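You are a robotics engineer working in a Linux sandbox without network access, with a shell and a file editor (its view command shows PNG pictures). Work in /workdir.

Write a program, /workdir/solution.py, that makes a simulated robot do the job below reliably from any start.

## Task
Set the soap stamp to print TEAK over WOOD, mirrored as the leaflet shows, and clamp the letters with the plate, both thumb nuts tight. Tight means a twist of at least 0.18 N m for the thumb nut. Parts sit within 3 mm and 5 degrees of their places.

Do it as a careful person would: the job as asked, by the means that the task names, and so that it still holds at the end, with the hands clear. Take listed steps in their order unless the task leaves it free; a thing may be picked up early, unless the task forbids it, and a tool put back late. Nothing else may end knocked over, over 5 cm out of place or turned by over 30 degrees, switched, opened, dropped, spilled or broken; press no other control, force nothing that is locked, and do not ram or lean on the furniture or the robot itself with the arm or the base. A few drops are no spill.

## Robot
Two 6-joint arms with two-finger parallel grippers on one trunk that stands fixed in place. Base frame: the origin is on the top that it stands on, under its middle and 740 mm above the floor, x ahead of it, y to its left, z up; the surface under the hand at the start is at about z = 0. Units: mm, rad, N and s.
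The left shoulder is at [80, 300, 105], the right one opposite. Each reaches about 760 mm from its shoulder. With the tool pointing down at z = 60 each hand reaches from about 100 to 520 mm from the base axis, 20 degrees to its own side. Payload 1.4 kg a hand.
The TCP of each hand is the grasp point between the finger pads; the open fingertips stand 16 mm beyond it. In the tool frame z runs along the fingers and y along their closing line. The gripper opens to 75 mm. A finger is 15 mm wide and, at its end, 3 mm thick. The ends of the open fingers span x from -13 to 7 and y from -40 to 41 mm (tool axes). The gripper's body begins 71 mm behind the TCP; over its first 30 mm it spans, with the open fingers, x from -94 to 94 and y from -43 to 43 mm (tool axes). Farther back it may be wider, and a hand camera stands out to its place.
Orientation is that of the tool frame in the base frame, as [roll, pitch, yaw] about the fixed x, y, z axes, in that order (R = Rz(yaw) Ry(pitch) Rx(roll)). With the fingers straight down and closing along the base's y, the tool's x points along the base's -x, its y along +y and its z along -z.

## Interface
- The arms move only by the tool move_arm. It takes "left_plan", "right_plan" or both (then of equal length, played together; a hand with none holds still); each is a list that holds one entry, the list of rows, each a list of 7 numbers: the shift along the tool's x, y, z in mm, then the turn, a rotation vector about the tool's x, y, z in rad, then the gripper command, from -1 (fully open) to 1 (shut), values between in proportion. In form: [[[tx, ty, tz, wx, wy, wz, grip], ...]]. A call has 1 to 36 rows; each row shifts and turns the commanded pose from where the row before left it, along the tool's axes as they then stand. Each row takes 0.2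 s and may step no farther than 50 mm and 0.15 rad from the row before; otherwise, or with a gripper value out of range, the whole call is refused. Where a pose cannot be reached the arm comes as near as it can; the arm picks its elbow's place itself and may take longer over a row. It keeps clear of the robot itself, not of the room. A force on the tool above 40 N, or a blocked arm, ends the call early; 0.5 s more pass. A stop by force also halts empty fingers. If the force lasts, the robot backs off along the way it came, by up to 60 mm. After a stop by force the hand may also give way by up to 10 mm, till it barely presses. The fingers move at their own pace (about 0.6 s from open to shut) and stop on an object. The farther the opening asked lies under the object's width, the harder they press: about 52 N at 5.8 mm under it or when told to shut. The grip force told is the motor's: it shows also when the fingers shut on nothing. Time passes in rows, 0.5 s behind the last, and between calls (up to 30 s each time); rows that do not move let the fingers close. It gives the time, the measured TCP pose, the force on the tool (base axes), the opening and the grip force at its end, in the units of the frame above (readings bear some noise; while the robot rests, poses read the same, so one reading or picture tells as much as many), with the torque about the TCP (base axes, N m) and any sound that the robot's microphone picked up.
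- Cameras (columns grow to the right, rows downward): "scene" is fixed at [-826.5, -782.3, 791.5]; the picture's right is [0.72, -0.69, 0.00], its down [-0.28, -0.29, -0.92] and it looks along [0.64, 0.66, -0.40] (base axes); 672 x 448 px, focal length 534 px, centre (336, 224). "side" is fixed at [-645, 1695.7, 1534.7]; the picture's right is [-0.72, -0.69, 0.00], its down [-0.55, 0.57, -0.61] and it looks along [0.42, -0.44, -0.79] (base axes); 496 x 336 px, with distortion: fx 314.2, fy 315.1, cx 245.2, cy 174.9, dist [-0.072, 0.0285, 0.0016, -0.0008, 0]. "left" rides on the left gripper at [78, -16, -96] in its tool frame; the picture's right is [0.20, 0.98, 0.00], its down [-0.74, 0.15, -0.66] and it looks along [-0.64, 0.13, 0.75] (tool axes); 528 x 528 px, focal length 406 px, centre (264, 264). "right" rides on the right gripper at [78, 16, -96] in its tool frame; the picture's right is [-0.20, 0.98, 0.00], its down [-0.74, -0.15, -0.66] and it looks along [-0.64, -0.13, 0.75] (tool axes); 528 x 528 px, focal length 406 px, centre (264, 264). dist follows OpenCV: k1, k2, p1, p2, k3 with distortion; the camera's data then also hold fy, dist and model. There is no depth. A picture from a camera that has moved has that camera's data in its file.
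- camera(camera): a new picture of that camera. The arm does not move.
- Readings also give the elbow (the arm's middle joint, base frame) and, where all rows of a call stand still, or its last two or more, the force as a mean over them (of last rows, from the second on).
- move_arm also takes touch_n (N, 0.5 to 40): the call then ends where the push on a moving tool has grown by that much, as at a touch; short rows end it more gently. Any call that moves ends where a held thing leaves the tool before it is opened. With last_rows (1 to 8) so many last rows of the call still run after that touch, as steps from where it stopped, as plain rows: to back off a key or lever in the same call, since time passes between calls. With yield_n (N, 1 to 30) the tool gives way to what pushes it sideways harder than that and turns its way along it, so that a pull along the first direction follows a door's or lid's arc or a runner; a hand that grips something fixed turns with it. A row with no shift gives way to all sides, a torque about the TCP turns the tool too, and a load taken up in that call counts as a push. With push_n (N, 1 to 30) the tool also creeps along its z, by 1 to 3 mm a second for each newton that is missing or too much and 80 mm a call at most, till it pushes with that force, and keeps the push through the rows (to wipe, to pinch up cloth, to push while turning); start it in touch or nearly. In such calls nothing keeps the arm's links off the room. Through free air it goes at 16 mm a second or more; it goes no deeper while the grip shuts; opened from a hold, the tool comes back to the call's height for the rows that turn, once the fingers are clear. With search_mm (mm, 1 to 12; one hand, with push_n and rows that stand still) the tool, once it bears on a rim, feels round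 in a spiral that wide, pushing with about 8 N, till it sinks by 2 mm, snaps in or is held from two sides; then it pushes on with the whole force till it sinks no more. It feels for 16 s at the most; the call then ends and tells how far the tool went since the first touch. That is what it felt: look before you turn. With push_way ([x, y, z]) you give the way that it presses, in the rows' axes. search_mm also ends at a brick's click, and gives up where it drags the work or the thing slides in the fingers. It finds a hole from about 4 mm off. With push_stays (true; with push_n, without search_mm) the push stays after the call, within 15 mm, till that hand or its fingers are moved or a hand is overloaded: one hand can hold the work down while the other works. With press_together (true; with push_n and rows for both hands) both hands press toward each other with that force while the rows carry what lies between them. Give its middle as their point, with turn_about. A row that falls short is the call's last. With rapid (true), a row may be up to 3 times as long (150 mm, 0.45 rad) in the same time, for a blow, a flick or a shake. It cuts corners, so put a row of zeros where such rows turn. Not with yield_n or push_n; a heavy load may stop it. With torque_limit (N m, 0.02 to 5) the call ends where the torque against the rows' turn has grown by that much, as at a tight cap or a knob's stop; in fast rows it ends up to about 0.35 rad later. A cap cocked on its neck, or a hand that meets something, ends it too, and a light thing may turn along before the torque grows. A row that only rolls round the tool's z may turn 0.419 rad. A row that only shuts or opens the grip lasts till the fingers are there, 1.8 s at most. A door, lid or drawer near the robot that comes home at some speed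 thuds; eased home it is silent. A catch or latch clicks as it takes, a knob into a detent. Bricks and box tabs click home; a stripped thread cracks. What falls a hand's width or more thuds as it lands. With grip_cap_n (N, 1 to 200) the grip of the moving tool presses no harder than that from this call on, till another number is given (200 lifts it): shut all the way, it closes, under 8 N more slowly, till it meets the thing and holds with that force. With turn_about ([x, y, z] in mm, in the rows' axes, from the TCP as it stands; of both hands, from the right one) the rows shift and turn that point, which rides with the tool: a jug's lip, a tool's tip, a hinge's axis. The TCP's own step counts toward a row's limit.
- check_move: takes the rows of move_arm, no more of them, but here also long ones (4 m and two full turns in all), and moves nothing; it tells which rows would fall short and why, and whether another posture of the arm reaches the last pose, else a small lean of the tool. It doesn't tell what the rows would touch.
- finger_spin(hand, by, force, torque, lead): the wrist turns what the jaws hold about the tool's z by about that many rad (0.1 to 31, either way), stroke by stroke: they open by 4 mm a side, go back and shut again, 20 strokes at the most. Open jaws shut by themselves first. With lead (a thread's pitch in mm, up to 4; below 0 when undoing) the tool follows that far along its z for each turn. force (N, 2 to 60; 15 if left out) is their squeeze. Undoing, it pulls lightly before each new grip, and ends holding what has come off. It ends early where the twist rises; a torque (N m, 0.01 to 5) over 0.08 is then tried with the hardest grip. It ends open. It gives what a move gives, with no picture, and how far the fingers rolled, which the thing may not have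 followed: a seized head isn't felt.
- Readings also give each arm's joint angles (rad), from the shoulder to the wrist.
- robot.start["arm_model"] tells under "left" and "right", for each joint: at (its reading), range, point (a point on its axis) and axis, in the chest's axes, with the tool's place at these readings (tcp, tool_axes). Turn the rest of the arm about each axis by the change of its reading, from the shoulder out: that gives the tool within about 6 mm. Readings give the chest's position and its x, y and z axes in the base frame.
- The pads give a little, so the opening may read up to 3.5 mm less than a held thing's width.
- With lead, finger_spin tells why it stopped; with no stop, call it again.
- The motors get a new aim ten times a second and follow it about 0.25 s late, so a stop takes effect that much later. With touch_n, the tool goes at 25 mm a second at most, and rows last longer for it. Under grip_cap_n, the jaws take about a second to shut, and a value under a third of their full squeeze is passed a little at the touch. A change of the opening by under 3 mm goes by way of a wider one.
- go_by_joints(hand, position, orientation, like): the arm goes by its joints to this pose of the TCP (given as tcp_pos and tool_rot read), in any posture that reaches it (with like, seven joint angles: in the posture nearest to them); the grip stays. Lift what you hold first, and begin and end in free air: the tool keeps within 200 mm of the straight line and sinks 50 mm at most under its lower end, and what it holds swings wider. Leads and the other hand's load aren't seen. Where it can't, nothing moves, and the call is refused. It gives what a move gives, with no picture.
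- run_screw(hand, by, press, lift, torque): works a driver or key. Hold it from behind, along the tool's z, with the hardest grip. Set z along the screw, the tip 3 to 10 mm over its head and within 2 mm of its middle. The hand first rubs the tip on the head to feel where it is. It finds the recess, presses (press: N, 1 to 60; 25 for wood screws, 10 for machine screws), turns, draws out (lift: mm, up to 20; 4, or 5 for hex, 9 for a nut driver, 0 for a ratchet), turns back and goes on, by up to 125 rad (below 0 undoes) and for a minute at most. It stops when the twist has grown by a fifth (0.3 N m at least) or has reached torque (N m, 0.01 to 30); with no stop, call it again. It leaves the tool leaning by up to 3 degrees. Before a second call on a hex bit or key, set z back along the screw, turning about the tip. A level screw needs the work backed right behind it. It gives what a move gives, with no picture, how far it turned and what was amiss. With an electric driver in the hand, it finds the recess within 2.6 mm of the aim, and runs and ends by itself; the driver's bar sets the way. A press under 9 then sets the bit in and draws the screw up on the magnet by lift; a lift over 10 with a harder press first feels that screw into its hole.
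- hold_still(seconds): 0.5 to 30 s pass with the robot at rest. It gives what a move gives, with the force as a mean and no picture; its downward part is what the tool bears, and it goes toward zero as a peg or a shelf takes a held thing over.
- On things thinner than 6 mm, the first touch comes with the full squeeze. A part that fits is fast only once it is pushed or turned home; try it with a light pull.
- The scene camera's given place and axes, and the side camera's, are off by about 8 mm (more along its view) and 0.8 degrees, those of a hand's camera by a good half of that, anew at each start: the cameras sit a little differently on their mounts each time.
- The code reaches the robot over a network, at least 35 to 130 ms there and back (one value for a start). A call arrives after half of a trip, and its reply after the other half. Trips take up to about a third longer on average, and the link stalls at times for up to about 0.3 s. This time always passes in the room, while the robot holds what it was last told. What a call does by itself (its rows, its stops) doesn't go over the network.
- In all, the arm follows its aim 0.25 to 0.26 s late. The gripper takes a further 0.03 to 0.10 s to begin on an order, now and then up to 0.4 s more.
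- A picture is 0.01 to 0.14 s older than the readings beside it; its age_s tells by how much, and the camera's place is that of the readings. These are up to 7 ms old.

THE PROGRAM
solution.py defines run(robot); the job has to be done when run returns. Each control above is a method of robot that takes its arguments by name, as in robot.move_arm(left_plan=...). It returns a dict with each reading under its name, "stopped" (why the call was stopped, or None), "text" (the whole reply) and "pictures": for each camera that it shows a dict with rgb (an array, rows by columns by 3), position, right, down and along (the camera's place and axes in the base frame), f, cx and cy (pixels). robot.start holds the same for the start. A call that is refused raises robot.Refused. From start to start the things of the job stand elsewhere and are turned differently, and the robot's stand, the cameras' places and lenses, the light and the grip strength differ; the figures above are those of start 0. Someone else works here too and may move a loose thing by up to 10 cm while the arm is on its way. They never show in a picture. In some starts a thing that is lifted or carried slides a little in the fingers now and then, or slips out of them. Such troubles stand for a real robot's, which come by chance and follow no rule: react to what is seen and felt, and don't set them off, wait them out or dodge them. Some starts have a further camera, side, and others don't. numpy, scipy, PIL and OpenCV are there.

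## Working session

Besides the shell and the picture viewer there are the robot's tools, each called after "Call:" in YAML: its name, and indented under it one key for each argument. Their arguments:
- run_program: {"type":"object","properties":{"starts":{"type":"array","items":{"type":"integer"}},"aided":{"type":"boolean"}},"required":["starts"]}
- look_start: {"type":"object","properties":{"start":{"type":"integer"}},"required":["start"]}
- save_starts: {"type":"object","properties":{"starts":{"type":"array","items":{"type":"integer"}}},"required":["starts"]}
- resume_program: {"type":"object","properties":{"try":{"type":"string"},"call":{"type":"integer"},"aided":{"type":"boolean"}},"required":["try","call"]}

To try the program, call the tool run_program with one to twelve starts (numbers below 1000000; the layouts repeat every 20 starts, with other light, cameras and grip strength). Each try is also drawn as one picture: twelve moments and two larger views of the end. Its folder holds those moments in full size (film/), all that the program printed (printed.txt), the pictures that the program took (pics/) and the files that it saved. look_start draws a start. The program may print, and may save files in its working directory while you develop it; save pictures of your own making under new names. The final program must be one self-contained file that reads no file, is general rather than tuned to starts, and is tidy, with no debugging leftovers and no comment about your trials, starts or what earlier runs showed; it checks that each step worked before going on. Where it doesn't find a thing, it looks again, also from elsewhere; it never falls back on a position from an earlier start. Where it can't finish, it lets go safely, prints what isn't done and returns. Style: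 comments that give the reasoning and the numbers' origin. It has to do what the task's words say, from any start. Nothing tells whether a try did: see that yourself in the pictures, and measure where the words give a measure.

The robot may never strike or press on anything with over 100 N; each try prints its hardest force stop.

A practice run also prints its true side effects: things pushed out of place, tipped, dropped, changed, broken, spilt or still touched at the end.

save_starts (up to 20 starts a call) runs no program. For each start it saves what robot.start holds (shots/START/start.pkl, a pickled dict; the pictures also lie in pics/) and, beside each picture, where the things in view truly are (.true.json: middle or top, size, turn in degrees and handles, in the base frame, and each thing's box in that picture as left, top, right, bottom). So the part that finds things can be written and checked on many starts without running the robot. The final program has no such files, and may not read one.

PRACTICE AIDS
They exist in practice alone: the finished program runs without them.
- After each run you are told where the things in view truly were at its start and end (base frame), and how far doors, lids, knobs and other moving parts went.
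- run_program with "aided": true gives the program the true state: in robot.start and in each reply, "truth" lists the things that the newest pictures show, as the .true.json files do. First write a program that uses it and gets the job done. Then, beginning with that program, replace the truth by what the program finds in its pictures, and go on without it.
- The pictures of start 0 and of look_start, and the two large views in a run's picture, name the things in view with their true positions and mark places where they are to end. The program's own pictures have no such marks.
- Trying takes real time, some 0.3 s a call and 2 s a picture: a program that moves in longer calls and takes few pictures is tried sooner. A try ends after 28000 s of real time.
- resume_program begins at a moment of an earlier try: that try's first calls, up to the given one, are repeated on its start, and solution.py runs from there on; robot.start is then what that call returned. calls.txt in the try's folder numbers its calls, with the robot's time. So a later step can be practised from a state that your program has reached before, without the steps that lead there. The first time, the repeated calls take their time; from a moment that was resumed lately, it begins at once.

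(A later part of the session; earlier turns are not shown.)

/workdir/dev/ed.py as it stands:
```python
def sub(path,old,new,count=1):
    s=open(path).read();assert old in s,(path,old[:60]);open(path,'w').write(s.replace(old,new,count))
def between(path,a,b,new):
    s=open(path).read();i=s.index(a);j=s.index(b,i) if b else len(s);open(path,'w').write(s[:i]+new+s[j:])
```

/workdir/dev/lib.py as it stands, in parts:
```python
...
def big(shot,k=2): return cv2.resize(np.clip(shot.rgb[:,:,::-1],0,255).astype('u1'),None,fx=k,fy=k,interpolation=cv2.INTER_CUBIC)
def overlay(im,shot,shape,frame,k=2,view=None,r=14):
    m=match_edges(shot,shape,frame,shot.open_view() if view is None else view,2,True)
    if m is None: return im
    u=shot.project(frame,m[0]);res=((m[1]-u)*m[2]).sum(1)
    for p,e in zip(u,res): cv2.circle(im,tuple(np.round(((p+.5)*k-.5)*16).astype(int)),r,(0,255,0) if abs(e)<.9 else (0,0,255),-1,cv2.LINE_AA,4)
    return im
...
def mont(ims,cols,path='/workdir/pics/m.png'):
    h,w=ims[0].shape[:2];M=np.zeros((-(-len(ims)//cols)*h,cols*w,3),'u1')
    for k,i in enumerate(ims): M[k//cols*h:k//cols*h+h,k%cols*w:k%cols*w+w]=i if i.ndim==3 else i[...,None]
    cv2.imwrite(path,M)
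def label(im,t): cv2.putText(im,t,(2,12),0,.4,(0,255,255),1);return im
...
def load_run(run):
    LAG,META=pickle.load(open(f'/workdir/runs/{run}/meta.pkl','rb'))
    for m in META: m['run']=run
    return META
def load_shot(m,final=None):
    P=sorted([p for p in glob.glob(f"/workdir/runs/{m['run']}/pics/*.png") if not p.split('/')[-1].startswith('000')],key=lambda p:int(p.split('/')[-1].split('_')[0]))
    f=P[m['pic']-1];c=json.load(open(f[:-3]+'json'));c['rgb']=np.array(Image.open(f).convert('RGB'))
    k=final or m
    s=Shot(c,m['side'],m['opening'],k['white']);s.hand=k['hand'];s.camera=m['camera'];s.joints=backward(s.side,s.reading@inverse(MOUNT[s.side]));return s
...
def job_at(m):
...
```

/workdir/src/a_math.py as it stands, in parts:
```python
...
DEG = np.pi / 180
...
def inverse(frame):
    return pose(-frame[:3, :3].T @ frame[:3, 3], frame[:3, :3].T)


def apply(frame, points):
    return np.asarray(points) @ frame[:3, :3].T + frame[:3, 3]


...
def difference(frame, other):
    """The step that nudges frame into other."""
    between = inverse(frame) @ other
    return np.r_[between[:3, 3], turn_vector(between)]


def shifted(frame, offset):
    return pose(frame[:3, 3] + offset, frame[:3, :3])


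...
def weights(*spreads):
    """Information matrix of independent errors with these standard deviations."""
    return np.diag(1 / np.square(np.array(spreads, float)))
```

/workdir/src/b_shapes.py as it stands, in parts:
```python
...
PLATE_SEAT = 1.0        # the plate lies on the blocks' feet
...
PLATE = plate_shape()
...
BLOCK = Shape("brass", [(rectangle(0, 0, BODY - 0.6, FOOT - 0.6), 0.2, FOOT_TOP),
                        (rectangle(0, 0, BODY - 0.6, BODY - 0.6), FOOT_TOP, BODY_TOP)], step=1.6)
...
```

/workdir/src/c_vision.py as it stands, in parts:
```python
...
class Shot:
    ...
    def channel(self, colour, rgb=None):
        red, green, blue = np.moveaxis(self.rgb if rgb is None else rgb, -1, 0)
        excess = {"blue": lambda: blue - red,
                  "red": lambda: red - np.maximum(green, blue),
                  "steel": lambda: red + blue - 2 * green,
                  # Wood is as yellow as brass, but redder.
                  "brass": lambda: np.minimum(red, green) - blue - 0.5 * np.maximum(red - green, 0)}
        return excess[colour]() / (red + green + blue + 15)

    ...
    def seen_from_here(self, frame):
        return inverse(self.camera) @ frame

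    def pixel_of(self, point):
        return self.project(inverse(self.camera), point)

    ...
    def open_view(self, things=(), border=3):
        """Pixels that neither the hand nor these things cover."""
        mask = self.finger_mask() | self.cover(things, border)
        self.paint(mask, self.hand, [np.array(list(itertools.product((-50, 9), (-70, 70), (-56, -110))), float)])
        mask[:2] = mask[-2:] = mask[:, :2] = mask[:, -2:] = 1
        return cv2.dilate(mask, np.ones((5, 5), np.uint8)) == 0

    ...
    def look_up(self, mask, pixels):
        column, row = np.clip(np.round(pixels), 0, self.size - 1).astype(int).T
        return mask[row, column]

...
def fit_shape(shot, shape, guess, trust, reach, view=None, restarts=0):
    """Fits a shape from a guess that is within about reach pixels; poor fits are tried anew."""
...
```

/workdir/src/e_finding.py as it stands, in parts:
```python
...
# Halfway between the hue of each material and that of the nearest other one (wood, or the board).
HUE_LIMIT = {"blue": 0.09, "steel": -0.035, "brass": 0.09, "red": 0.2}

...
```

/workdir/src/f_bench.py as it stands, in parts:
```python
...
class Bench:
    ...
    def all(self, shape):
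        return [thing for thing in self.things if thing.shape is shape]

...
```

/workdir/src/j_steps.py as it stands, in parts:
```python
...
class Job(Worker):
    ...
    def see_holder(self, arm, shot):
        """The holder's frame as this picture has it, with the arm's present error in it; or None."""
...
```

```bash
cd /workdir; for s in 42 44 46 48; do echo == $s; awk '/STATE letters/{f=1} f' runs/019_start$s/log.txt | grep -v 'letter [A-Z] ' | cut -c1-170 | head -60; done
```

```text
== 42
[c286 p86 t595] STATE letters at call 286
[c289 p87 t600]   fit holder 0.88 87 [ 0.18  1.4  -0.52] [-0.05  0.02  0.06]
[c289 p87 t600] PLAN steel None 0.00 w0.0 [281. -82.  22.] yaw -90 tilt 0 | true  pl d=[ 1.   0.  -0.5] yaw -90.0 tilt 0
[c289 p87 t600]      right direct 71.0 [0. 0. 0.] grip [ 1.5 -0.  17.5] z [ 0.  0. -1.] joints [ 50.  18. 103.  57.  89. -41.] cpu 38
[c292 p88 t604]   fit holder 0.88 93 [ 0.87  0.68 -0.25] [-0.21  0.05  0.23]
[c294 p89 t606]   fit plate 0.89 200 [-0.17 -0.07 -2.05] [-0.09  0.31 -0.03]
[c294 p89 t606]   take None 0.00 w2.9 [-0.17 -0.07 -2.05] [-0.09  0.31 -0.03] | true  pl d=[ 0.9  0.2 -2.5] yaw -90.0 tilt 0
[c296 p90 t609]   fit plate 0.81 184 [-0.23 -0.21 -0.12] [-0.35 -0.05  0.16]
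[c296 p90 t609]   take None 0.00 w3.5 [-0.4  -0.28 -2.16] [-0.44  0.25  0.12] | true  pl d=[ 0.7  0.4 -2.7] yaw -90.0 tilt 0
[c298 p90 t612]   grip w 57.3 miss [0.29 0.24 0.36] [-0.08 -0.01 -0.07] f [-0.4 -1.1  0.5]
[c300 p91 t613]   fit hold 0.61 129 [0.78 0.47 0.78] [ 0.31 -0.07 -0.18]
[c302 p92 t616]   fit hold 0.60 108 [ 0.07 -0.08  0.16] [-0.02 -0.    0.13]
[c304 p92 t619]    feel [ 0.75 -0.17  0.01] 26.5 f [-0.1  0.1 -1.4]
[c305 p92 t620]    feel [ 0.4  -1.16  0.13] 24.11 f [ 1.4  -0.59  0.  ]
[c306 p92 t622]    feel [ 0.27 -1.32  0.12] 23.5 f [-1.61  2.49  6.  ]
[c308 p92 t624]    feel [-0.13 -1.02  0.12] 24.5 f [ 1.21 -1.29 -1.2 ]
[c310 p92 t627]    feel [-0.24  0.57  0.07] 24.6 f [ 0.71 -2.3   0.4 ]
[c312 p92 t630]    feel [ 0.28 -0.25  0.07] 22.0 f [-0.2  0.4 -1.1]
[c313 p92 t631]    feel [-0.01 -0.54  0.07] 19.7 f [-0.1  0.6 -0.6]
[c314 p92 t632]    feel [-0.72 -0.3   0.12] 17.84 f [-0.2 -0.4 -0.7]
[c316 p93 t633]   fit hold 0.47 56 [-0.6   0.05 -0.22] [-0.1  -0.03 -0.04]
[c316 p93 t633]    feel [-0.96 -0.43  0.08] 15.05 f [-0.1 -0.6 -0.8]
[c318 p94 t635]   fit hold 0.54 64 [0.58 0.07 0.52] [-0.12 -0.12  0.03]
[c318 p94 t635]    feel [ 0.34 -0.14  0.04] 13.21 f [-1.31  2.69 -0.7 ]
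[c320 p95 t636]   fit hold 0.51 56 [-0.51  0.08  0.43] [ 0.1  -0.47  0.07]
[c320 p95 t636]    feel [-1.06 -0.33  0.19] 12.45 f [-0.3  0.6 -0.8]
[c323 p96 t639]   fit hold 0.41 45 [0.04 0.12 0.58] [-0.24 -0.38  0.07]
[c323 p96 t639]    feel [-0.32  0.41  0.17] 10.08 f [-0.61  1.3  -0.5 ]
[c325 p97 t640]   fit hold 0.40 40 [ 0.02 -0.    0.17] [ 0.04 -0.18  0.06]
[c325 p97 t640]   fit hold 0.33 41 [3.87 1.41 8.53] [ 0.03 -4.03  0.68]
[c325 p97 t640] SETBACK the thing is not seen in the fingers
[c327 p98 t644]   fit hold 0.64 136 [ 0.44 -0.25 -1.38] [ 0.27  1.05 -0.24]
[c328 p98 t646]   down at [280. -83.  34.] dz 2.03 f [0.8 0.1 1.6]
[c331 p98 t650] PLAN steel None 0.00 w2.0 [280. -82.  21.] yaw -91 tilt 0 | true  pl d=[ 1.2  0.2 -0.5] yaw -90.0 tilt 0
[c331 p98 t650]      right direct 71.0 [0. 0. 0.] grip [ 1.5 -0.  17.5] z [ 0.  0. -1.] joints [ 50.  18. 103.  57.  89. -41.] cpu 39
[c334 p99 t653]   fit holder 0.88 94 [ 2.33  1.26 -0.3 ] [-0.16 -0.07 -0.06]
[c336 p100 t656]   fit plate 0.88 197 [ 0.16 -0.3  -2.01] [-0.12  0.34 -0.06]
[c336 p100 t656]   take None 0.00 w2.9 [ 0.16 -0.3  -2.01] [-0.12  0.34 -0.06] | true  pl d=[ 0.9 -0.  -2.5] yaw -90.0 tilt 0
[c338 p101 t658]   fit plate 0.76 174 [ 0.59  0.74 -0.08] [-0.21 -0.11 -0.09]
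[c338 p101 t658]   take None 0.00 w3.3 [ 0.75  0.44 -2.09] [-0.33  0.23 -0.15] | true  pl d=[ 1.7 -0.6 -2.6] yaw -90.0 tilt 0
[c340 p101 t662]   grip w 57.3 miss [-0.32 -0.55  1.9 ] [ 0.07 -0.15 -0.14] f [0.1 1.  0.5]
[c342 p102 t663]   fit hold 0.66 141 [-1.31 -0.27  0.71] [ 0.08 -0.    0.08]
[c344 p103 t666]   fit hold 0.68 124 [ 0.03 -0.08  0.05] [ 0.07 -0.02  0.12]
[c346 p103 t669]    feel [ 0.11 -0.88  0.17] 26.24 f [-0.39 -1.1  -1.1 ]
[c347 p103 t670]    feel [ 0.77 -0.66  0.06] 23.51 f [-1.51  1.39  3.6 ]
[c348 p103 t672]    feel [ 0.62 -0.82 -0.06] 21.9 f [-2.02  2.08  5.9 ]
[c349 p103 t672]    feel [ 0.16 -1.21 -0.06] 20.55 f [-0.41  0.6   4.  ]
[c350 p103 t674]    feel [ 0.83 -0.99  0.05] 20.1 f [-0.91  1.29  8.5 ]
[c352 p103 t676]    feel [-0.2  -0.68 -0.12] 19.54 f [-1.02  2.49  4.1 ]
[c353 p103 t677]    feel [-0.1  -0.55 -0.12] 18.54 f [-0.91  0.79  5.4 ]
[c355 p103 t680]    feel [-0.6  -0.48 -0.06] 18.44 f [ 1.12 -1.79  2.2 ]
[c357 p103 t683]    feel [ 0.02 -0.97 -0.12] 15.54 f [-2.53  2.68  0.2 ]
[c359 p104 t684]   fit hold 0.26 32 [-0.59  0.36  1.38] [0.16 1.46 0.53]
[c359 p104 t684]   fit hold 0.52 64 [-1.57  0.26  0.77] [-0.03  5.92 -0.19]
[c359 p104 t684]    feel [-1.35 -0.17 -0.28] 20.79 f [-1.9   0.48  0.4 ]
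[c361 p104 t690]    feel [-1.26 -0.86 -0.22] 16.68 f [-0.21  0.7  -0.1 ]
[c363 p105 t691]   fit hold 0.50 60 [0.21 0.14 0.39] [-0.02 -0.19  0.03]
[c363 p105 t691]    feel [ 0.16 -0.38 -0.27] 12.48 f [-1.22  1.79 -1.2 ]
[c365 p106 t693]   fit hold 0.48 49 [ 0.43 -0.   -0.07] [ 0.06  0.24 -0.04]
[c365 p106 t693]    feel [-0.36 -0.48 -0.23] 8.58 f [-1.8  -0.12 -1.5 ]
== 44
[c255 p76 t494] STATE letters at call 255
[c258 p77 t498]   fit holder 0.74 98 [1.06 2.95 0.39] [-0.06 -0.08 -0.15]
[c260 p78 t500]   fit holder 0.68 66 [-0.36  0.72  0.07] [-0.18  0.    0.05]
[c260 p78 t500] PLAN steel None 0.00 w0.0 [286.  68.  22.] yaw -91 tilt 0 | true  pl d=[ 1.  -1.  -0.5] yaw -90.0 tilt 0
[c260 p78 t500]      left direct 71.0 [0. 0. 0.] grip [-3.   0.  17.2] z [ 0.14  0.   -0.99] joints [ 47.  16. 106.  54.  83. -45.] cpu 37
[c264 p79 t512]   fit holder 0.88 89 [-0.71  1.2  -0.11] [-0.17 -0.23 -0.08]
[c266 p80 t515]   fit plate 0.85 189 [-1.24 -0.22 -1.83] [-0.29 -0.25 -0.29]
[c266 p80 t515]   take None 0.00 w2.6 [-1.24 -0.22 -1.83] [-0.29 -0.25 -0.29] | true  pl d=[ 0.8  0.2 -2.3] yaw -90.0 tilt 0
[c268 p81 t517]   fit plate 0.83 190 [-0.02 -0.27  0.43] [0.04 0.02 0.02]
[c268 p81 t517]   take None 0.00 w3.5 [-1.26 -0.49 -1.4 ] [-0.25 -0.22 -0.27] | true  pl d=[ 0.5  0.3 -1.9] yaw -90.0 tilt 0
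[c270 p81 t520]   grip w 57.4 miss [ 0.2  -0.05  0.41] [-0.07 -0.06  0.1 ] f [-2.   1.4 -0.3]
[c272 p82 t522]   fit hold 0.77 165 [0.41 0.84 0.27] [-0.16 -0.1   0.05]
[c274 p83 t525]   fit hold 0.79 148 [-0.03 -0.03  0.1 ] [ 0.03  0.08 -0.05]
[c276 p83 t528]    feel [-0.13  0.15 -0.04] 26.85 f [-1.19 -0.81  0.  ]
[c277 p83 t529]    feel [-0.17  0.02 -0.06] 24.32 f [-0.8  -0.21  0.2 ]
[c278 p83 t530]    feel [-0.06  0.24 -0.04] 22.26 f [ 0.09  0.5  -0.1 ]
[c279 p83 t531]    feel [-0.    0.2  -0.06] 19.22 f [-1.87 -2.32 -1.7 ]
[c280 p83 t532]    feel [-0.33 -0.31 -0.06] 16.12 f [ 0.31 -0.7  -0.7 ]
[c282 p84 t533]   fit hold 0.55 66 [ 0.1   0.06 -0.2 ] [ 0.13 -0.03  0.02]
[c282 p84 t533]    feel [-0.15  0.78 -0.01] 13.64 f [-0.69 -0.81 -0.4 ]
[c284 p85 t535]   fit hold 0.57 68 [-0.21  0.05  0.18] [0.06 0.05 0.01]
[c284 p85 t535]    feel [-0.48  0.65 -0.02] 11.25 f [-1.59 -0.72 -0.4 ]
[c286 p86 t536]   fit hold 0.53 55 [-0.4   0.09  0.68] [-0.22  0.29 -0.13]
[c286 p86 t536]    feel [-1.2   0.5  -0.14] 9.81 f [-0.29 -0.9  -1.9 ]
[c288 p87 t538]   fit hold 0.43 37 [0.13 0.2  1.06] [ 0.06  0.78 -0.12]
[c288 p87 t538]    feel [ 0.19  1.08 -0.21] 7.83 f [-1.76 -3.22 -0.5 ]
[c294 p88 t544]   fit holder 0.86 72 [-0.01  2.44 -0.14] [ 0.03 -0.3   0.18]
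[c294 p88 t544]   fit seated 0.48 33 [-0.16 -0.46 -2.1 ] [-0.25 -0.01 -0.1 ]
[c297 p89 t547]   fit holder 0.94 83 [-1.11  2.02  0.31] [-0.07  0.17  0.24]
[c297 p89 t547]   fit seated 0.38 37 [ 0.23 -0.19 -1.29] [-0.1  -0.41 -0.36]
[c299 p90 t552]   fit holder 0.74 117 [-1.4   1.52  0.38] [-0.31  0.29  0.48]
[c299 p90 t552]   fit seated 0.47 85 [ 0.27 -0.73  0.66] [1.77 0.71 0.2 ]
[c301 p91 t556]   fit holder 0.66 61 [0.92 0.29 1.14] [-0.52 -0.   -0.03]
[c301 p91 t556]   fit seated 0.52 50 [ 0.11 -1.11  2.8 ] [ 3.16 -0.12 -0.1 ]
[c304 p92 t566]   fit holder 0.66 56 [-0.39 -1.1  -2.32] [0.   0.42 0.1 ]
[c304 p92 t566]   fit seated 0.49 66 [0.4  0.5  0.96] [-0.27  0.13 -0.07]
[c304 p92 t566] SETBACK it does not lie flat on the letters' feet
[c304 p92 t566] PLAN steel None 0.00 w2.0 [401.  67.  28.] yaw -91 tilt 0 | true  pl d=[ 1.   1.  -0.3] yaw -90.0 tilt 0
[c304 p92 t566]      left direct 71.0 [0. 0. 0.] grip [-3.   0.  17.2] z [ 0.14  0.   -0.99] joints [ 35.  35.  77.  65.  82. -56.] cpu 39
[c308 p93 t579]   fit holder 0.93 76 [-0.71  1.36 -0.35] [-0.03 -0.22 -0.02]
[c310 p94 t580]   fit plate 0.54 121 [-0.51  1.9  -2.31] [-0.14 -0.54  0.05]
[c310 p94 t580]   fit plate 0.09 25 [-2.51  2.53  2.09] [-1.92 -0.37 -2.36]
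[c312 p95 t584]   fit plate 0.46 134 [ 0.15  0.89 -0.66] [ 0.09  0.09 -0.19]
[c312 p95 t584]   fit plate 0.31 93 [-8.63 -4.87 -0.86] [-1.04  0.97  0.47]
[c312 p95 t584] SETBACK it is not where it was
[c312 p95 t584] PLAN steel None 0.00 w0.0 [401.  67.  28.] yaw -91 tilt 0 | true  pl d=[ 1.   1.  -0.3] yaw -90.0 tilt 0
[c312 p95 t584]      left direct 71.0 [0. 0. 0.] grip [-0.   0.  17.6] z [ 0.14 -0.   -0.99] joints [ 25.  25.  95.  58.  81. 113.] cpu 40
[c315 p96 t588]   fit holder 0.91 78 [-0.01  2.43 -0.  ] [ 0.02 -0.02  0.28]
[c317 p97 t594]   fit plate 0.58 143 [-1.12  1.64 -2.65] [ 0.52 -0.07  0.22]
[c317 p97 t594]   fit plate 0.30 76 [-9.96  3.8   7.83] [-1.43  0.38  5.5 ]
[c319 p98 t597]   fit plate 0.44 123 [ 1.63 -0.02  0.05] [-0.88  0.11 -0.05]
[c319 p98 t597]   fit plate 0.13 27 [3.22 1.47 1.5 ] [-0.52  1.09  4.27]
[c319 p98 t597] SETBACK it is not where it was
[c319 p98 t597] PLAN steel None 0.00 w0.0 [401.  67.  28.] yaw -91 tilt 0 | true  pl d=[ 1.   1.  -0.3] yaw -90.0 tilt 0
[c319 p98 t597]      left direct 71.0 [0. 0. 0.] grip [-3.   0.  17.2] z [ 0.14  0.   -0.99] joints [ 35.  35.  77.  65.  82. -56.] cpu 41
[c322 p99 t604]   fit holder 0.89 72 [-0.46  1.15 -0.31] [-0.08 -0.24 -0.08]
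[c324 p100 t606]   fit plate 0.50 112 [-0.37  1.86 -2.4 ] [-0.42 -0.54 -0.06]
[c324 p100 t606]   fit plate 0.12 32 [ 4.24  2.14 -0.99] [ 1.24  0.33 -0.43]
[c327 p101 t617]   fit plate 0.42 141 [ 0.42  2.08 -1.54] [ 6.97 -0.69 -0.41]
[c327 p101 t617]   fit plate 0.44 121 [3.06 0.57 2.38] [ 4.69  1.15 -0.32]
== 46
[c227 p71 t452] STATE letters at call 227
[c230 p72 t456]   fit holder 0.96 100 [0.68 0.54 0.59] [-0.02 -0.33 -0.19]
[c232 p73 t458]   fit holder 0.88 61 [-0.64 -1.23  0.79] [ 0.15 -0.57 -0.25]
[c232 p73 t458] PLAN steel None 0.00 w0.0 [280. -31.  22.] yaw -91 tilt 0 | true  pl d=[ 0.  -0.  -0.5] yaw -90.0 tilt 0
[c232 p73 t458]      right direct 71.0 [0. 0. 0.] grip [ 3.  -0.  17.2] z [-0.14  0.   -0.99] joints [ 55.  21.  99.  51.  87. -38.] cpu 37
[c235 p74 t462]   fit holder 0.92 93 [ 0.08 -1.09 -0.16] [-0.11  0.02  0.14]
[c237 p75 t464]   fit plate 0.91 183 [-0.78 -0.85 -2.45] [-0.11  0.49  0.05]
[c237 p75 t464]   take None 0.00 w3.0 [-0.78 -0.85 -2.45] [-0.11  0.49  0.05] | true  pl d=[-0.8  0.8 -2.9] yaw -90.0 tilt 0
[c239 p76 t467]   fit plate 0.86 193 [ 0.52 -0.38  0.42] [-0.1  -0.27  0.12]
[c239 p76 t467]   take None 0.00 w3.8 [-0.25 -1.23 -2.03] [-0.21  0.22  0.17] | true  pl d=[-1.2  0.2 -2.5] yaw -90.0 tilt 0
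[c241 p76 t470]   grip w 57.0 miss [-0.23  0.61  1.3 ] [-0.16 -0.06  0.03] f [1.  1.3 2.7]
[c243 p77 t471]   fit hold 0.78 167 [0.61 1.33 0.19] [ 0.   -0.02  0.03]
[c245 p78 t474]   fit hold 0.78 127 [ 0.07 -0.    0.11] [-0.06 -0.05  0.05]
[c247 p78 t477]    feel [ 0.    0.38 -0.08] 26.4 f [-2.96  3.04 -0.1 ]
[c248 p78 t478]    feel [ 0.13 -0.47  0.05] 22.52 f [-0.2  0.1 -1.2]
[c249 p78 t479]    feel [-0.49  0.39  0.03] 20.34 f [-0.91  0.68  0.  ]
[c250 p78 t480]    feel [-0.53  0.38  0.03] 17.6 f [ 0.91 -0.68 -1.4 ]
[c252 p79 t481]   fit hold 0.67 85 [-0.36  0.11  0.88] [ 0.08 -0.74  0.09]
[c252 p79 t481]    feel [-1.2   1.56  0.08] 17.81 f [ 0.52 -1.19 -1.3 ]
[c255 p80 t484]   fit hold 0.54 64 [-0.51  0.17  1.54] [ 0.05 -1.21  0.13]
[c255 p80 t484]    feel [-1.18  0.97  0.11] 18.19 f [-0.31  0.69 -1.6 ]
[c257 p80 t488]    feel [ 0.68  0.46 -0.  ] 14.31 f [-1.83  1.66 -0.8 ]
[c259 p81 t489]   fit hold 0.50 54 [0.02 0.21 1.68] [-0.01 -1.07  0.13]
[c259 p81 t489]    feel [-1.11  1.66  0.22] 14.62 f [ 1.1   0.02 -0.9 ]
[c262 p82 t492]   fit hold 0.46 50 [-0.16  0.17  1.67] [-0.13 -1.11  0.11]
[c262 p82 t492]    feel [-0.57  1.18  0.28] 15.13 f [-0.64  1.79  0.1 ]
[c265 p83 t495]   fit hold 0.48 53 [-0.19  0.15  1.17] [-0.12 -0.78  0.1 ]
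[c265 p83 t495]    feel [-0.53  1.93  0.11] 13.78 f [-1.93  1.26 -0.9 ]
[c267 p84 t497]   fit hold 0.51 54 [ 1.23 -0.07 -0.44] [-0.15 -0.78 -0.05]
[c267 p84 t497]    feel [ 1.41  1.73 -0.04] 12.26 f [-2.43  1.55  2.  ]
[c269 p85 t498]   fit hold 0.44 44 [0.   0.04 0.23] [-0.23 -1.56  0.04]
[c269 p85 t498]    feel [-0.01  1.12  0.03] 11.93 f [ 3.45 -2.33 -1.  ]
[c272 p86 t501]   fit hold 0.51 55 [ 0.18 -0.07 -0.51] [-0.12 -0.61 -0.02]
[c272 p86 t501]    feel [ 0.25  2.07 -0.21] 11.28 f [-2.54  1.95  1.4 ]
[c274 p87 t503]   fit hold 0.46 47 [ 0.73  0.01 -0.05] [-0.08 -1.28 -0.01]
[c274 p87 t503]    feel [ 1.22  2.06 -0.29] 10.6 f [-1.42  1.17  1.9 ]
[c277 p88 t506]   fit hold 0.45 47 [0.41 0.07 0.12] [-0.09 -1.02 -0.08]
[c277 p88 t506]    feel [ 1.46  1.95 -0.14] 10.6 f [-0.72  0.99  2.6 ]
[c280 p89 t509]   fit hold 0.48 49 [ 0.19 -0.13 -0.41] [-0.14 -1.14  0.03]
[c280 p89 t509]    feel [ 0.82  1.64 -0.26] 9.96 f [-2.05  2.46  2.7 ]
[c282 p90 t511]   fit hold 0.44 43 [ 0.24  0.1  -0.48] [ 0.15 -1.13 -0.18]
[c282 p90 t511]    feel [ 1.36  1.95 -0.47] 8.42 f [-2.45  2.45  5.  ]
[c284 p91 t512]   fit hold 0.44 46 [-0.19  0.23 -0.12] [-0.02 -0.59 -0.26]
[c284 p91 t512]    feel [ 1.39  2.25 -0.65] 7.96 f [-0.62  0.79  6.9 ]
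[c290 p92 t519]   fit holder 0.97 65 [0.23 0.23 0.73] [ 0.07 -0.14 -0.2 ]
[c290 p92 t519]   fit seated 0.33 30 [ 0.13  0.44 -0.87] [-0.32  0.04 -0.28]
[c293 p93 t522]   fit holder 0.75 45 [ 0.    0.52 -0.28] [-0.01  0.12 -0.04]
[c293 p93 t522]   fit seated 0.46 32 [ 0.14  0.15 -1.15] [-0.15 -0.03 -0.42]
[c295 p94 t526]   fit holder 0.97 104 [0.78 0.65 1.95] [-0.53  0.04 -0.2 ]
[c295 p94 t526]   fit seated 0.45 75 [ 0.59  0.85 -0.07] [-0.11 -1.14 -0.11]
[c299 p95 t537]   fit holder 1.00 93 [ 0.61 -0.58 -0.15] [-0.09 -0.1  -0.19]
[c299 p95 t537]   fit seated 0.39 32 [ 0.02  0.2  -0.66] [-0.09  0.19 -0.75]
[c302 p96 t550]   fit holder 0.89 58 [-0.78 -1.29 -0.39] [0.16 0.17 0.05]
[c302 p96 t550]   fit seated 0.44 41 [-1.06  0.24 -0.57] [-0.4 -0.3 -0.2]
[c302 p96 t550] SETBACK it does not lie flat on the letters' feet
[c302 p96 t550] PLAN steel None 0.00 w2.0 [395. -33.  28.] yaw -91 tilt 0 | true  pl d=[ 0.   0.  -0.3] yaw -91.0 tilt 0
[c302 p96 t550]      right direct 71.0 [0. 0. 0.] grip [ 3.  -0.  17.2] z [-0.14  0.   -0.99] joints [ 42.  38.  71.  63.  86. -50.] cpu 39
[c305 p97 t554]   fit holder 0.91 72 [-0.07 -0.9  -0.75] [-0.05  0.24  0.19]
[c307 p98 t555]   fit plate 0.53 105 [-0.56  0.26 -3.34] [ 0.22  0.71 -0.81]
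[c307 p98 t555]   fit plate 0.26 53 [ 4.19  0.94 -8.52] [-3.42 -1.36  3.93]
== 48
[c243 p74 t492] STATE letters at call 243
[c246 p75 t496]   fit holder 0.94 103 [0.67 0.84 0.98] [-0.   -0.19 -0.23]
[c248 p76 t498]   fit holder 0.90 66 [-0.49 -0.91  1.05] [ 0.16 -0.41 -0.28]
[c252 p77 t509]   fit holder 0.85 153 [ 0.35 -0.35  0.57] [-0.45 -0.17 -0.06]
[c252 p77 t509] PLAN steel None 0.00 w0.0 [279. -29.  22.] yaw -90 tilt 0 | true  pl d=[-0.  -0.  -0.5] yaw -90.0 tilt 0
[c252 p77 t509]      right direct 71.0 [0. 0. 0.] grip [ 3.  -0.  17.2] z [-0.14  0.   -0.99] joints [ 52.  21.  99.  53.  84. -37.] cpu 34
[c256 p78 t520]   fit holder 0.96 99 [ 0.11 -0.35  0.01] [-0.18  0.38  0.19]
[c258 p79 t523]   fit plate 0.87 197 [-0.08 -0.14 -1.92] [-0.16  0.69  0.02]
[c258 p79 t523]   take None 0.00 w2.8 [-0.08 -0.14 -1.92] [-0.16  0.69  0.02] | true  pl d=[-0.1  0.  -2.4] yaw -90.0 tilt 0
[c260 p80 t525]   fit plate 0.84 196 [-0.3  -0.26  0.18] [-0.34 -0.13  0.16]
[c260 p80 t525]   take None 0.00 w3.7 [-0.37 -0.4  -1.74] [-0.5   0.56  0.18] | true  pl d=[-0.4  0.3 -2.2] yaw -90.0 tilt 0
[c262 p80 t528]   grip w 57.2 miss [-0.24 -0.68  0.72] [-0.12  0.07  0.24] f [0.4 0.5 1.9]
[c264 p81 t530]   fit hold 0.77 164 [ 0.58 -0.13  0.2 ] [-0.15 -0.03 -0.04]
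[c266 p82 t533]   fit hold 0.78 145 [ 0.06 -0.03  0.11] [ 0.   -0.11  0.04]
[c268 p82 t536]    feel [ 0.44 -1.12  0.08] 25.36 f [-0.3  2.1 -0.4]
[c269 p82 t537]    feel [ 0.22 -1.08  0.07] 23.91 f [ 0.8 -1.2  1. ]
[c270 p82 t538]    feel [ 0.22 -1.07  0.07] 23.71 f [ 0.1 -0.3  3.3]
[c272 p82 t541]    feel [-0.38 -0.14  0.16] 22.31 f [-0.8  0.3 -0.6]
[c273 p82 t542]    feel [-0.56  0.83  0.07] 20.01 f [ 0.4 -0.4 -0.6]
[c274 p82 t543]    feel [-0.95  0.85  0.18] 17.3 f [ 0.9  0.3 -0.7]
[c276 p83 t544]   fit hold 0.54 63 [-0.26  0.04 -0.18] [ 0.07 -0.03 -0.03]
[c276 p83 t544]    feel [-1.77  0.11  0.23] 12.96 f [-0.4  2.2 -0.9]
[c278 p84 t546]   fit hold 0.52 56 [ 0.   -0.01 -0.01] [ 0.04 -0.   -0.  ]
[c278 p84 t546]    feel [-1.63  0.41  0.2 ] 10.4 f [ 0.5 -0.4 -1.5]
[c280 p85 t548]   fit hold 0.46 49 [0.35 0.13 0.8 ] [-0.   -0.44  0.09]
[c280 p85 t548]    feel [-0.93  1.2   0.19] 8.4 f [ 3.1 -3.4 -1.3]
[c282 p86 t549]   fit hold 0.49 40 [ 0.09 -0.05 -0.21] [-0.02  0.16 -0.02]
[c282 p86 t549]    feel [-0.17  1.56  0.05] 3.84 f [-1.2  0.5 -0.6]
[c288 p87 t556]   fit holder 0.94 80 [ 0.78  0.76 -0.41] [-0.08  0.38  0.01]
[c288 p87 t556]   fit seated 0.55 48 [-0.13  0.24 -1.27] [ 0.11  0.5  -0.09]
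[c291 p88 t559]   fit holder 1.00 89 [0.48 0.72 0.08] [-0.12  0.13 -0.11]
[c291 p88 t559]   fit seated 0.38 38 [-0.18  0.24 -1.33] [-0.19  0.47 -0.01]
[c294 p89 t569]   fit holder 0.84 79 [-0.36 -0.57  1.36] [0.33 0.46 0.4 ]
[c294 p89 t569]   fit seated 0.36 42 [-0.13  1.01 -2.25] [ 0.28 -1.15 -0.18]
[c296 p90 t573]   fit holder 1.00 90 [0.65 0.1  0.63] [-0.04 -0.14 -0.14]
[c296 p90 t573]   fit seated 0.38 29 [ 0.01  0.02 -1.11] [-0.15  0.06 -0.18]
[c299 p91 t583]   fit holder 0.87 116 [-0.65 -0.14  0.51] [-0.69 -0.1  -0.08]
[c299 p91 t583]   fit seated 0.48 80 [ 1.53 -0.88  1.47] [ 1.5  -0.06 -0.06]
[c299 p91 t583] SETBACK it does not lie flat on the letters' feet
[c299 p91 t583] PLAN steel None 0.00 w2.0 [394. -29.  28.] yaw -90 tilt 0 | true  pl d=[-0.  -1.  -0.3] yaw -90.0 tilt 0
[c299 p91 t583]      right direct 71.0 [0. 0. 0.] grip [ 3.  -0.  17.2] z [-0.14  0.   -0.99] joints [ 40.  39.  70.  66.  83. -49.] cpu 35
[c302 p92 t588]   fit holder 0.94 77 [-0.12 -0.54  0.13] [-0.02  0.13  0.12]
[c304 p93 t590]   fit plate 0.49 108 [-0.22  1.5  -2.2 ] [ 0.26  0.84 -0.22]
[c304 p93 t590]   fit plate 0.10 25 [3.94 0.29 1.97] [ 1.69  0.78 -0.11]
[c306 p94 t593]   fit plate 0.47 140 [-1.41  0.62 -0.99] [0.19 0.54 0.28]
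[c306 p94 t593]   fit plate 0.31 96 [ 0.42 -4.27 -0.62] [-0.34  0.19  1.53]
[c306 p94 t593] SETBACK it is not where it was
[c306 p94 t593] PLAN steel None 0.00 w0.0 [394. -29.  28.] yaw -90 tilt 0 | true  pl d=[-0.  -1.  -0.3] yaw -90.0 tilt 0
[c306 p94 t593]      left direct 71.0 [0. 0. 0.] grip [-3.   0.  17.2] z [ 0.14  0.   -0.99] joints [ 46.  50.  50.  73.  84. -43.] cpu 37
[c310 p95 t605]   fit holder 0.86 68 [0.01 0.33 0.47] [-0.05 -0.37 -0.17]
[c312 p96 t607]   fit plate 0.47 94 [-1.34  1.42 -1.48] [ 0.06 -0.57  0.16]
[c312 p96 t607]   fit plate 0.30 77 [ 5.84  1.09 -0.04] [-0.07  2.38  5.37]
[c314 p97 t610]   fit plate 0.28 82 [1.82 8.76 1.08] [2.09 2.3  1.08]
[c314 p97 t610]   fit plate 0.30 94 [-6.37 -5.08 -1.1 ] [-1.11 -0.57  2.4 ]
[c314 p97 t610] SETBACK it is not where it was
[c314 p97 t610] PLAN steel None 0.00 w0.0 [394. -29.  28.] yaw -90 tilt 0 | true  pl d=[-0.  -1.  -0.3] yaw -90.0 tilt 0
[c314 p97 t610]      right direct 71.0 [0. 0. 0.] grip [ 3.  -0.  17.2] z [-0.14  0.   -0.99] joints [ 40.  39.  70.  66.  83. -49.] cpu 38
[c318 p98 t623]   fit holder 0.95 78 [-0.2  -0.37 -0.31] [-0.03  0.41  0.23]
[c320 p99 t624]   fit plate 0.45 102 [-0.27  1.01 -2.23] [-0.09  0.86 -0.08]
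[c320 p99 t624]   fit plate 0.10 25 [ 0.32 -1.7  -0.85] [-0.    2.47  1.67]
```

```bash
cd /workdir && cat dev/ov.py; python3 dev/ov.py 019_start44 88:seated 89:seated 90:seated 91:seated 92:seated 87:hold w=520 cols=3
```

```text
import sys,glob,cv2,numpy as np
# ov.py run  n[:tag] ... [crop=x0,y0,x1,y1] [w=400] [cols=4]
run=sys.argv[1];o=dict(a.split('=') for a in sys.argv[2:] if '=' in a);ims=[]
x0,y0,x1,y1=map(int,o.get('crop','0,0,1056,1056').split(','));w=int(o.get('w',400));cols=int(o.get('cols',4))
for a in sys.argv[2:]:
    if '=' in a: continue
    n,_,tag=a.partition(':');fs=sorted(glob.glob(f'/workdir/runs/{run}/o{int(n):03d}_{tag or "*"}.jpg'))
    for f in fs or [None]:
        if f: im=cv2.imread(f)
        else:
            P=sorted(glob.glob(f'/workdir/runs/{run}/pics/*.png'),key=lambda p:int(p.split('/')[-1].split('_')[0]));P=[p for p in P if not p.split('/')[-1].startswith('000')]
            im=cv2.resize(cv2.imread(P[int(n)-1]),(1056,1056),interpolation=cv2.INTER_CUBIC)[::-1,::-1]
        im=np.clip(255*(im/255.)**float(o.get('g',1)),0,255).astype('u1')
        im=cv2.resize(im[y0:y1,x0:x1],(w,w*(y1-y0)//(x1-x0)),interpolation=cv2.INTER_AREA);cv2.putText(im,f.split('/')[-1][:-4] if f else n,(2,14),0,.5,(0,255,255),1);ims.append(im)
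h=ims[0].shape[0];cols=min(cols,len(ims));M=np.zeros((-(-len(ims)//cols)*h,cols*w,3),'u1')
for k,i in enumerate(ims): M[k//cols*h:k//cols*h+h,k%cols*w:k%cols*w+w]=i
cv2.imwrite('/workdir/pics/m.png',M)
```

View /workdir/pics/m.png

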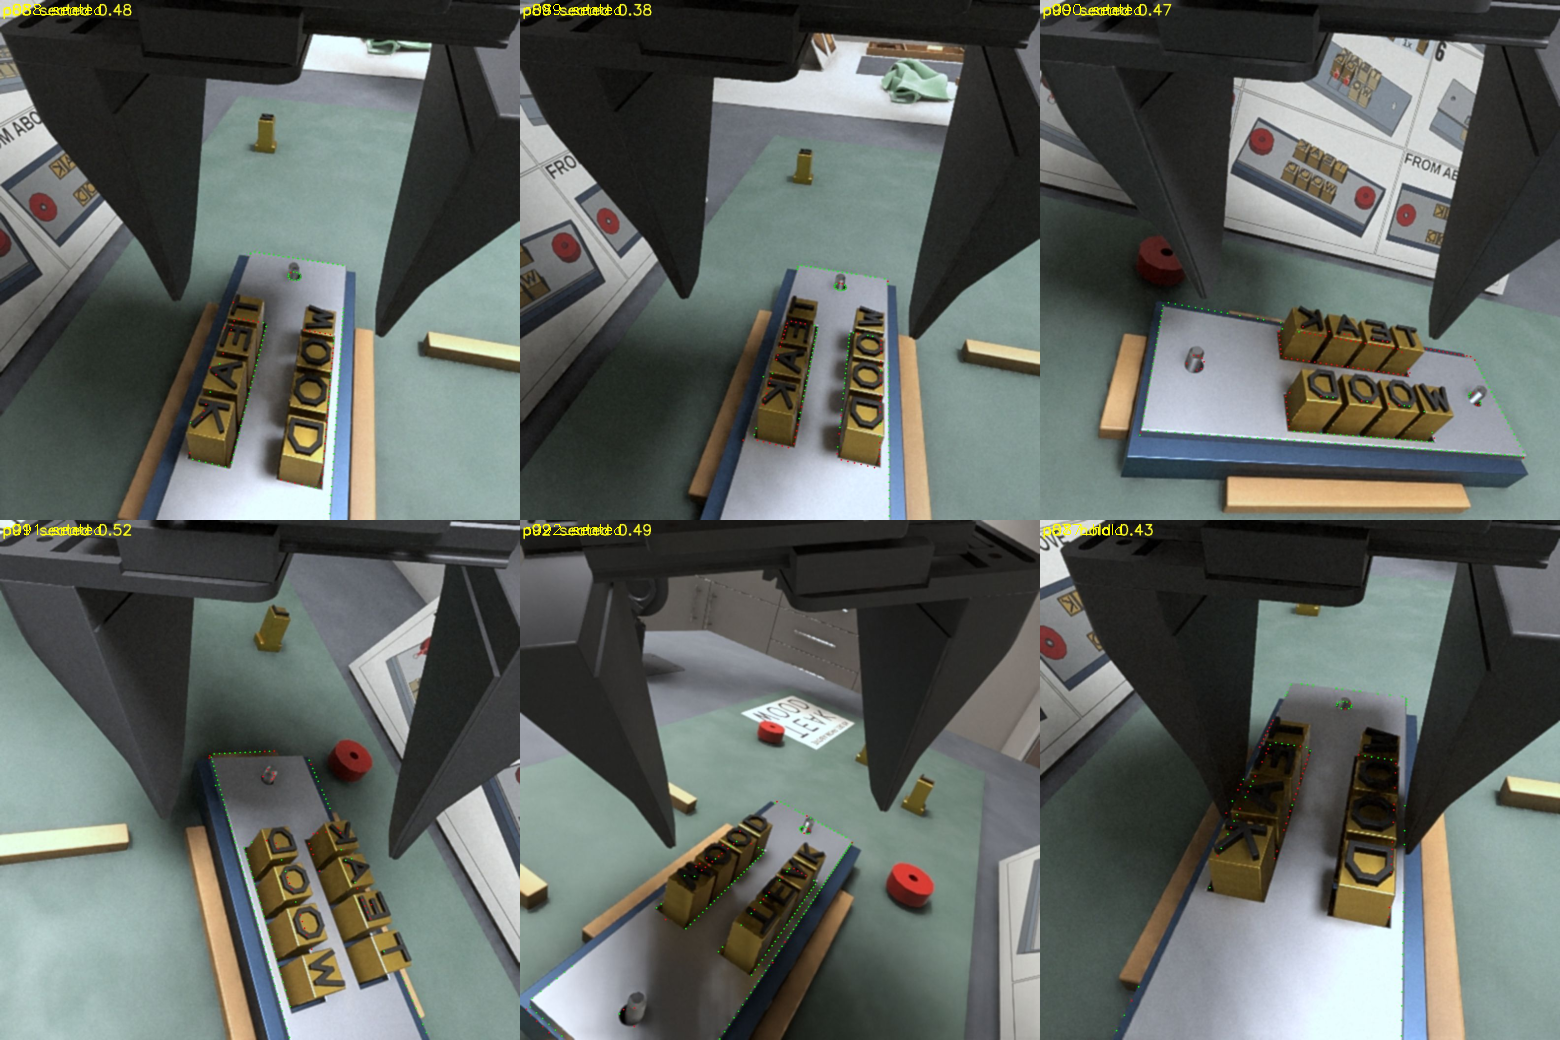

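```bash
cd /workdir && cat > dev/q1.py <<'E'
def dbg(*a):pass
exec(open('/workdir/dev/lib.py').read())
import re
# colours of plate, holder, board in seated pictures
for s in (41,42,44,46,48,50):
    run=f'019_start{s}';M={m['pic']:m for m in load_run(run)}
    pics=[int(x) for x in re.findall(r' p(\d+) t\d+\]   fit seated',open(f'runs/{run}/log.txt').read())][:3]
    for p in pics:
        m=M[p];sh=load_shot(m);H=m['holder'];view=sh.open_view()
        out=[]
        for name,pts in (('plate',[(x,y,6) for x in(-60,60,-85,85) for y in(-20,0,20)]),('holder',[(x,y,0) for x in(-70,-30,30,70) for y in(-33,33)]),('board',[(x,y,-15) for x in(-130,0,130) for y in(-65,75)])):
            u=sh.pixel_of(apply(H,np.array(pts,float)));ok=sh.look_up(view,u)
            if ok.any():
                c=sh.look_up(sh.rgb,u)[ok];r,g,b=c.T;t=c.sum(1)+15
                out.append(f'{name} {np.median(c,0).round()} old {np.median((r+b-2*g)/t):.3f} new {np.median(2*(np.minimum(r,b)-g)/t):.3f}')
        print(s,p,' | '.join(out))
E
python3 dev/q1.py
```

```text
41 150 plate [137. 136. 141.] old 0.013 new 0.004 | holder [57. 74. 96.] old 0.023 new -0.126 | board [122. 138. 129.] old -0.065 new -0.081
41 151 plate [178. 176. 183.] old 0.016 new 0.005 | holder [ 65.  83. 107.] old 0.025 new -0.119 | board [133. 149. 139.] old -0.053 new -0.071
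41 152 plate [171. 170. 177.] old 0.016 new 0.006 | holder [ 91. 116. 133.] old 0.018 new -0.129 | board [113. 131. 121.] old -0.075 new -0.089
42 108 plate [127. 127. 132.] old 0.013 new -0.004 | holder [ 62.  81. 109.] old 0.029 new -0.138 | board [ 95. 109. 103.] old -0.057 new -0.082
42 109 plate [150. 152. 159.] old 0.013 new -0.010 | holder [48. 61. 78.] old 0.024 new -0.132 | board [116. 135. 127.] old -0.066 new -0.082
42 110 plate [159. 160. 170.] old 0.016 new -0.006 | holder [ 97. 125. 139.] old 0.019 new -0.137 | board [108. 125. 118.] old -0.067 new -0.097
44 88 plate [153. 158. 168.] old 0.008 new -0.020 | holder [68. 82. 95.] old 0.024 new -0.094 | board [127. 152. 143.] old -0.079 new -0.115
44 89 plate [160. 164. 175.] old 0.008 new -0.020 | holder [59. 75. 95.] old 0.016 new -0.141 | board [114. 134. 127.] old -0.068 new -0.103
44 90 plate [157. 162. 173.] old 0.013 new -0.017 | holder [ 82.  97. 128.] old 0.017 new -0.148 | board [105. 123. 117.] old -0.068 new -0.102
46 92 plate [103. 102. 106.] old 0.015 new 0.003 | holder [60. 62. 76.] old 0.023 new -0.140 | board [117. 135. 127.] old -0.059 new -0.073
46 93 plate [134. 135. 142.] old 0.016 new -0.003 | holder [61. 62. 82.] old 0.023 new -0.138 | board [124. 141. 133.] old -0.062 new -0.084
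46 94 plate [157. 157. 165.] old 0.014 new -0.002 | holder [ 81.  93. 116.] old 0.020 new -0.136 | board [101. 116. 107.] old -0.075 new -0.091
48 87 plate [93. 92. 95.] old 0.014 new 0.003 | holder [44. 57. 78.] old 0.031 new -0.136 | board [113. 127. 118.] old -0.062 new -0.077
48 88 plate [143. 142. 149.] old 0.016 new 0.001 | holder [43. 57. 76.] old 0.025 new -0.147 | board [114. 129. 123.] old -0.058 new -0.079
48 89 plate [191. 194. 206.] old 0.012 new -0.012 | holder [ 77.  99. 121.] old 0.031 new -0.137 | board [145. 167. 160.] old -0.061 new -0.091
50 106 plate [74. 75. 77.] old 0.010 new -0.004 | holder [49. 64. 86.] old 0.028 new -0.140 | board [70. 82. 77.] old -0.067 new -0.093
50 107 plate [89. 91. 94.] old 0.007 new -0.008 | holder [42. 47. 53.] old 0.021 new -0.140 | board [ 90. 104.  97.] old -0.069 new -0.092
50 108 plate [108. 109. 113.] old 0.006 new -0.007 | holder [52. 56. 65.] old 0.011 new -0.138 | board [64. 73. 68.] old -0.047 new -0.062
```

```bash
cd /workdir && python3 - <<'E'
exec(open('dev/ed.py').read())
sub('src/c_vision.py','''"steel": lambda: red + blue - 2 * green,''','''"steel": lambda: 2 * (np.minimum(red, blue) - green),      # all round it is green, blue or yellow''')
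sub('src/e_finding.py','"steel": -0.035','"steel": -0.045')
E
cat > dev/q2.py <<'E'
def dbg(*a):pass
exec(open('/workdir/dev/lib.py').read())
import re
ims=[]
for s in (41,42,44,46,48,50):
    run=f'019_start{s}';M={m['pic']:m for m in load_run(run)};log=open(f'runs/{run}/log.txt').read()
    for p,sh0,n0 in re.findall(r' p(\d+) t\d+\]   fit seated (\S+) (\d+)',log)[:5]:
        m=M[int(p)];shot=load_shot(m);j,arm=job_at(m);holder=j.see_holder(arm,shot)
        if holder is None: print(s,p,'no holder');continue
        seat = shot.seen_from_here(shifted(holder, PLATE_SEAT * Z))
        view = shot.open_view([(shot.seen_from_here(thing.frame), BLOCK) for thing in j.bench.all(BLOCK)])
        fit = fit_shape(shot, PLATE, seat, weights(1, 1, 4, 0.03, 0.03, 0.01), 8, view, restarts=4)
        d=difference(seat,fit.frame)
        print(s,p,'old',sh0,n0,'new %.2f'%fit.share,fit.matched,d[:3],d[3:]/DEG,'max %.1f'%np.abs(apply(inverse(seat) @ fit.frame, PLATE.corners) - PLATE.corners).max())
        if fit.share<.7: ims.append(label(cv2.resize(overlay(big(shot),shot,PLATE,fit.frame,view=view,r=24)[::-1,::-1],(520,520),interpolation=cv2.INTER_AREA),f'{s} {p}'))
if ims: mont(ims[:6],3)
E
python3 dev/q2.py
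```

```text
41 150 old 0.51 37 new 0.96 67 [ 0.75  0.97 -1.9 ] [ 0.14 -0.32  0.09] max 2.5
41 151 old 0.37 35 new 0.95 89 [ 0.49  1.06 -2.15] [-0.04 -0.71 -0.07] max 3.3
41 152 old 0.58 98 new 0.82 136 [ 1.48  1.03 -1.28] [0.08 0.17 0.11] max 1.6
42 108 old 0.53 61 new 0.94 107 [ 0.62 -0.05 -1.93] [ 0.01  0.21 -0.16] max 2.3
42 109 old 0.34 34 new 0.90 90 [ 0.48 -0.04 -1.6 ] [-0.09  0.31  0.02] max 2.1
42 110 old 0.36 60 new 0.68 112 [ 0.49 -0.09  1.58] [ 0.57 -2.53 -0.17] max 5.8
42 111 old 0.42 42 new 0.70 69 [ 0.59 -0.14  1.91] [-0.22  1.44 -0.58] max 4.3
42 112 old 0.36 57 new 0.91 142 [ 1.15  0.05 -0.35] [ 0.04  0.37 -0.29] max 1.3
44 88 old 0.48 33 new 0.90 62 [-0.19 -0.39 -1.93] [-0.22  0.08 -0.05] max 2.2
44 89 old 0.38 37 new 0.96 94 [ 0.88 -0.31 -2.16] [ 0.02 -0.67 -0.23] max 3.2
44 90 old 0.47 85 new 0.83 136 [ 0.87 -0.19 -1.38] [ 0.16 -0.31 -0.3 ] max 2.0
44 91 old 0.52 50 new 0.75 81 [0.52 0.06 0.91] [ 0.07 -1.7   0.18] max 3.6
44 92 old 0.49 66 new 0.84 113 [-1.1   0.32  0.36] [-0.45 -0.16  0.01] max 1.1
46 92 old 0.33 30 new 0.92 81 [-0.55  0.43 -2.16] [-0.3   0.62 -0.47] max 3.3
46 93 old 0.46 32 new 0.91 61 [-0.18  0.26 -2.01] [-0.12  0.37 -0.58] max 2.7
46 94 old 0.45 75 new 0.81 136 [-0.08  1.08 -2.51] [ 0.27  0.08 -0.67] max 2.8
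46 95 old 0.39 32 new 0.93 76 [ 0.24  0.08 -1.1 ] [-0.05 -0.02 -0.68] max 1.2
46 96 old 0.44 41 new 0.82 77 [-1.2   0.09 -0.83] [-0.25 -0.21 -0.22] max 1.3
48 87 old 0.55 48 new 0.94 79 [-0.69  0.18 -2.01] [ 0.08  0.67 -0.12] max 3.1
48 88 old 0.38 38 new 0.94 95 [-0.3   0.1  -1.92] [-0.12  0.81 -0.08] max 3.2
48 89 old 0.36 42 new 0.81 101 [-0.17  0.77 -2.26] [-0.23 -1.08 -0.38] max 4.1
48 90 old 0.38 29 new 0.87 67 [-0.04  0.08 -0.95] [-0.09  0.15 -0.15] max 1.2
48 91 old 0.48 80 new 0.85 140 [-1.57  0.46 -1.59] [0.37 0.35 0.13] max 2.3
50 106 old 0.47 47 new 0.95 96 [ 0.18 -0.57 -2.49] [ 0.15  0.38 -0.15] max 3.2
50 107 old 0.42 27 new 0.88 57 [ 0.07  0.03 -1.57] [0.65 0.26 0.17] max 2.3
50 108 old 0.49 66 new 0.72 97 [ 1.59  0.2  -1.97] [ 0.46 -0.28 -0.34] max 2.6
50 109 old 0.68 97 new 0.78 111 [ 0.33 -0.45 -0.52] [ 0.11 -0.02 -0.06] max 0.6
```

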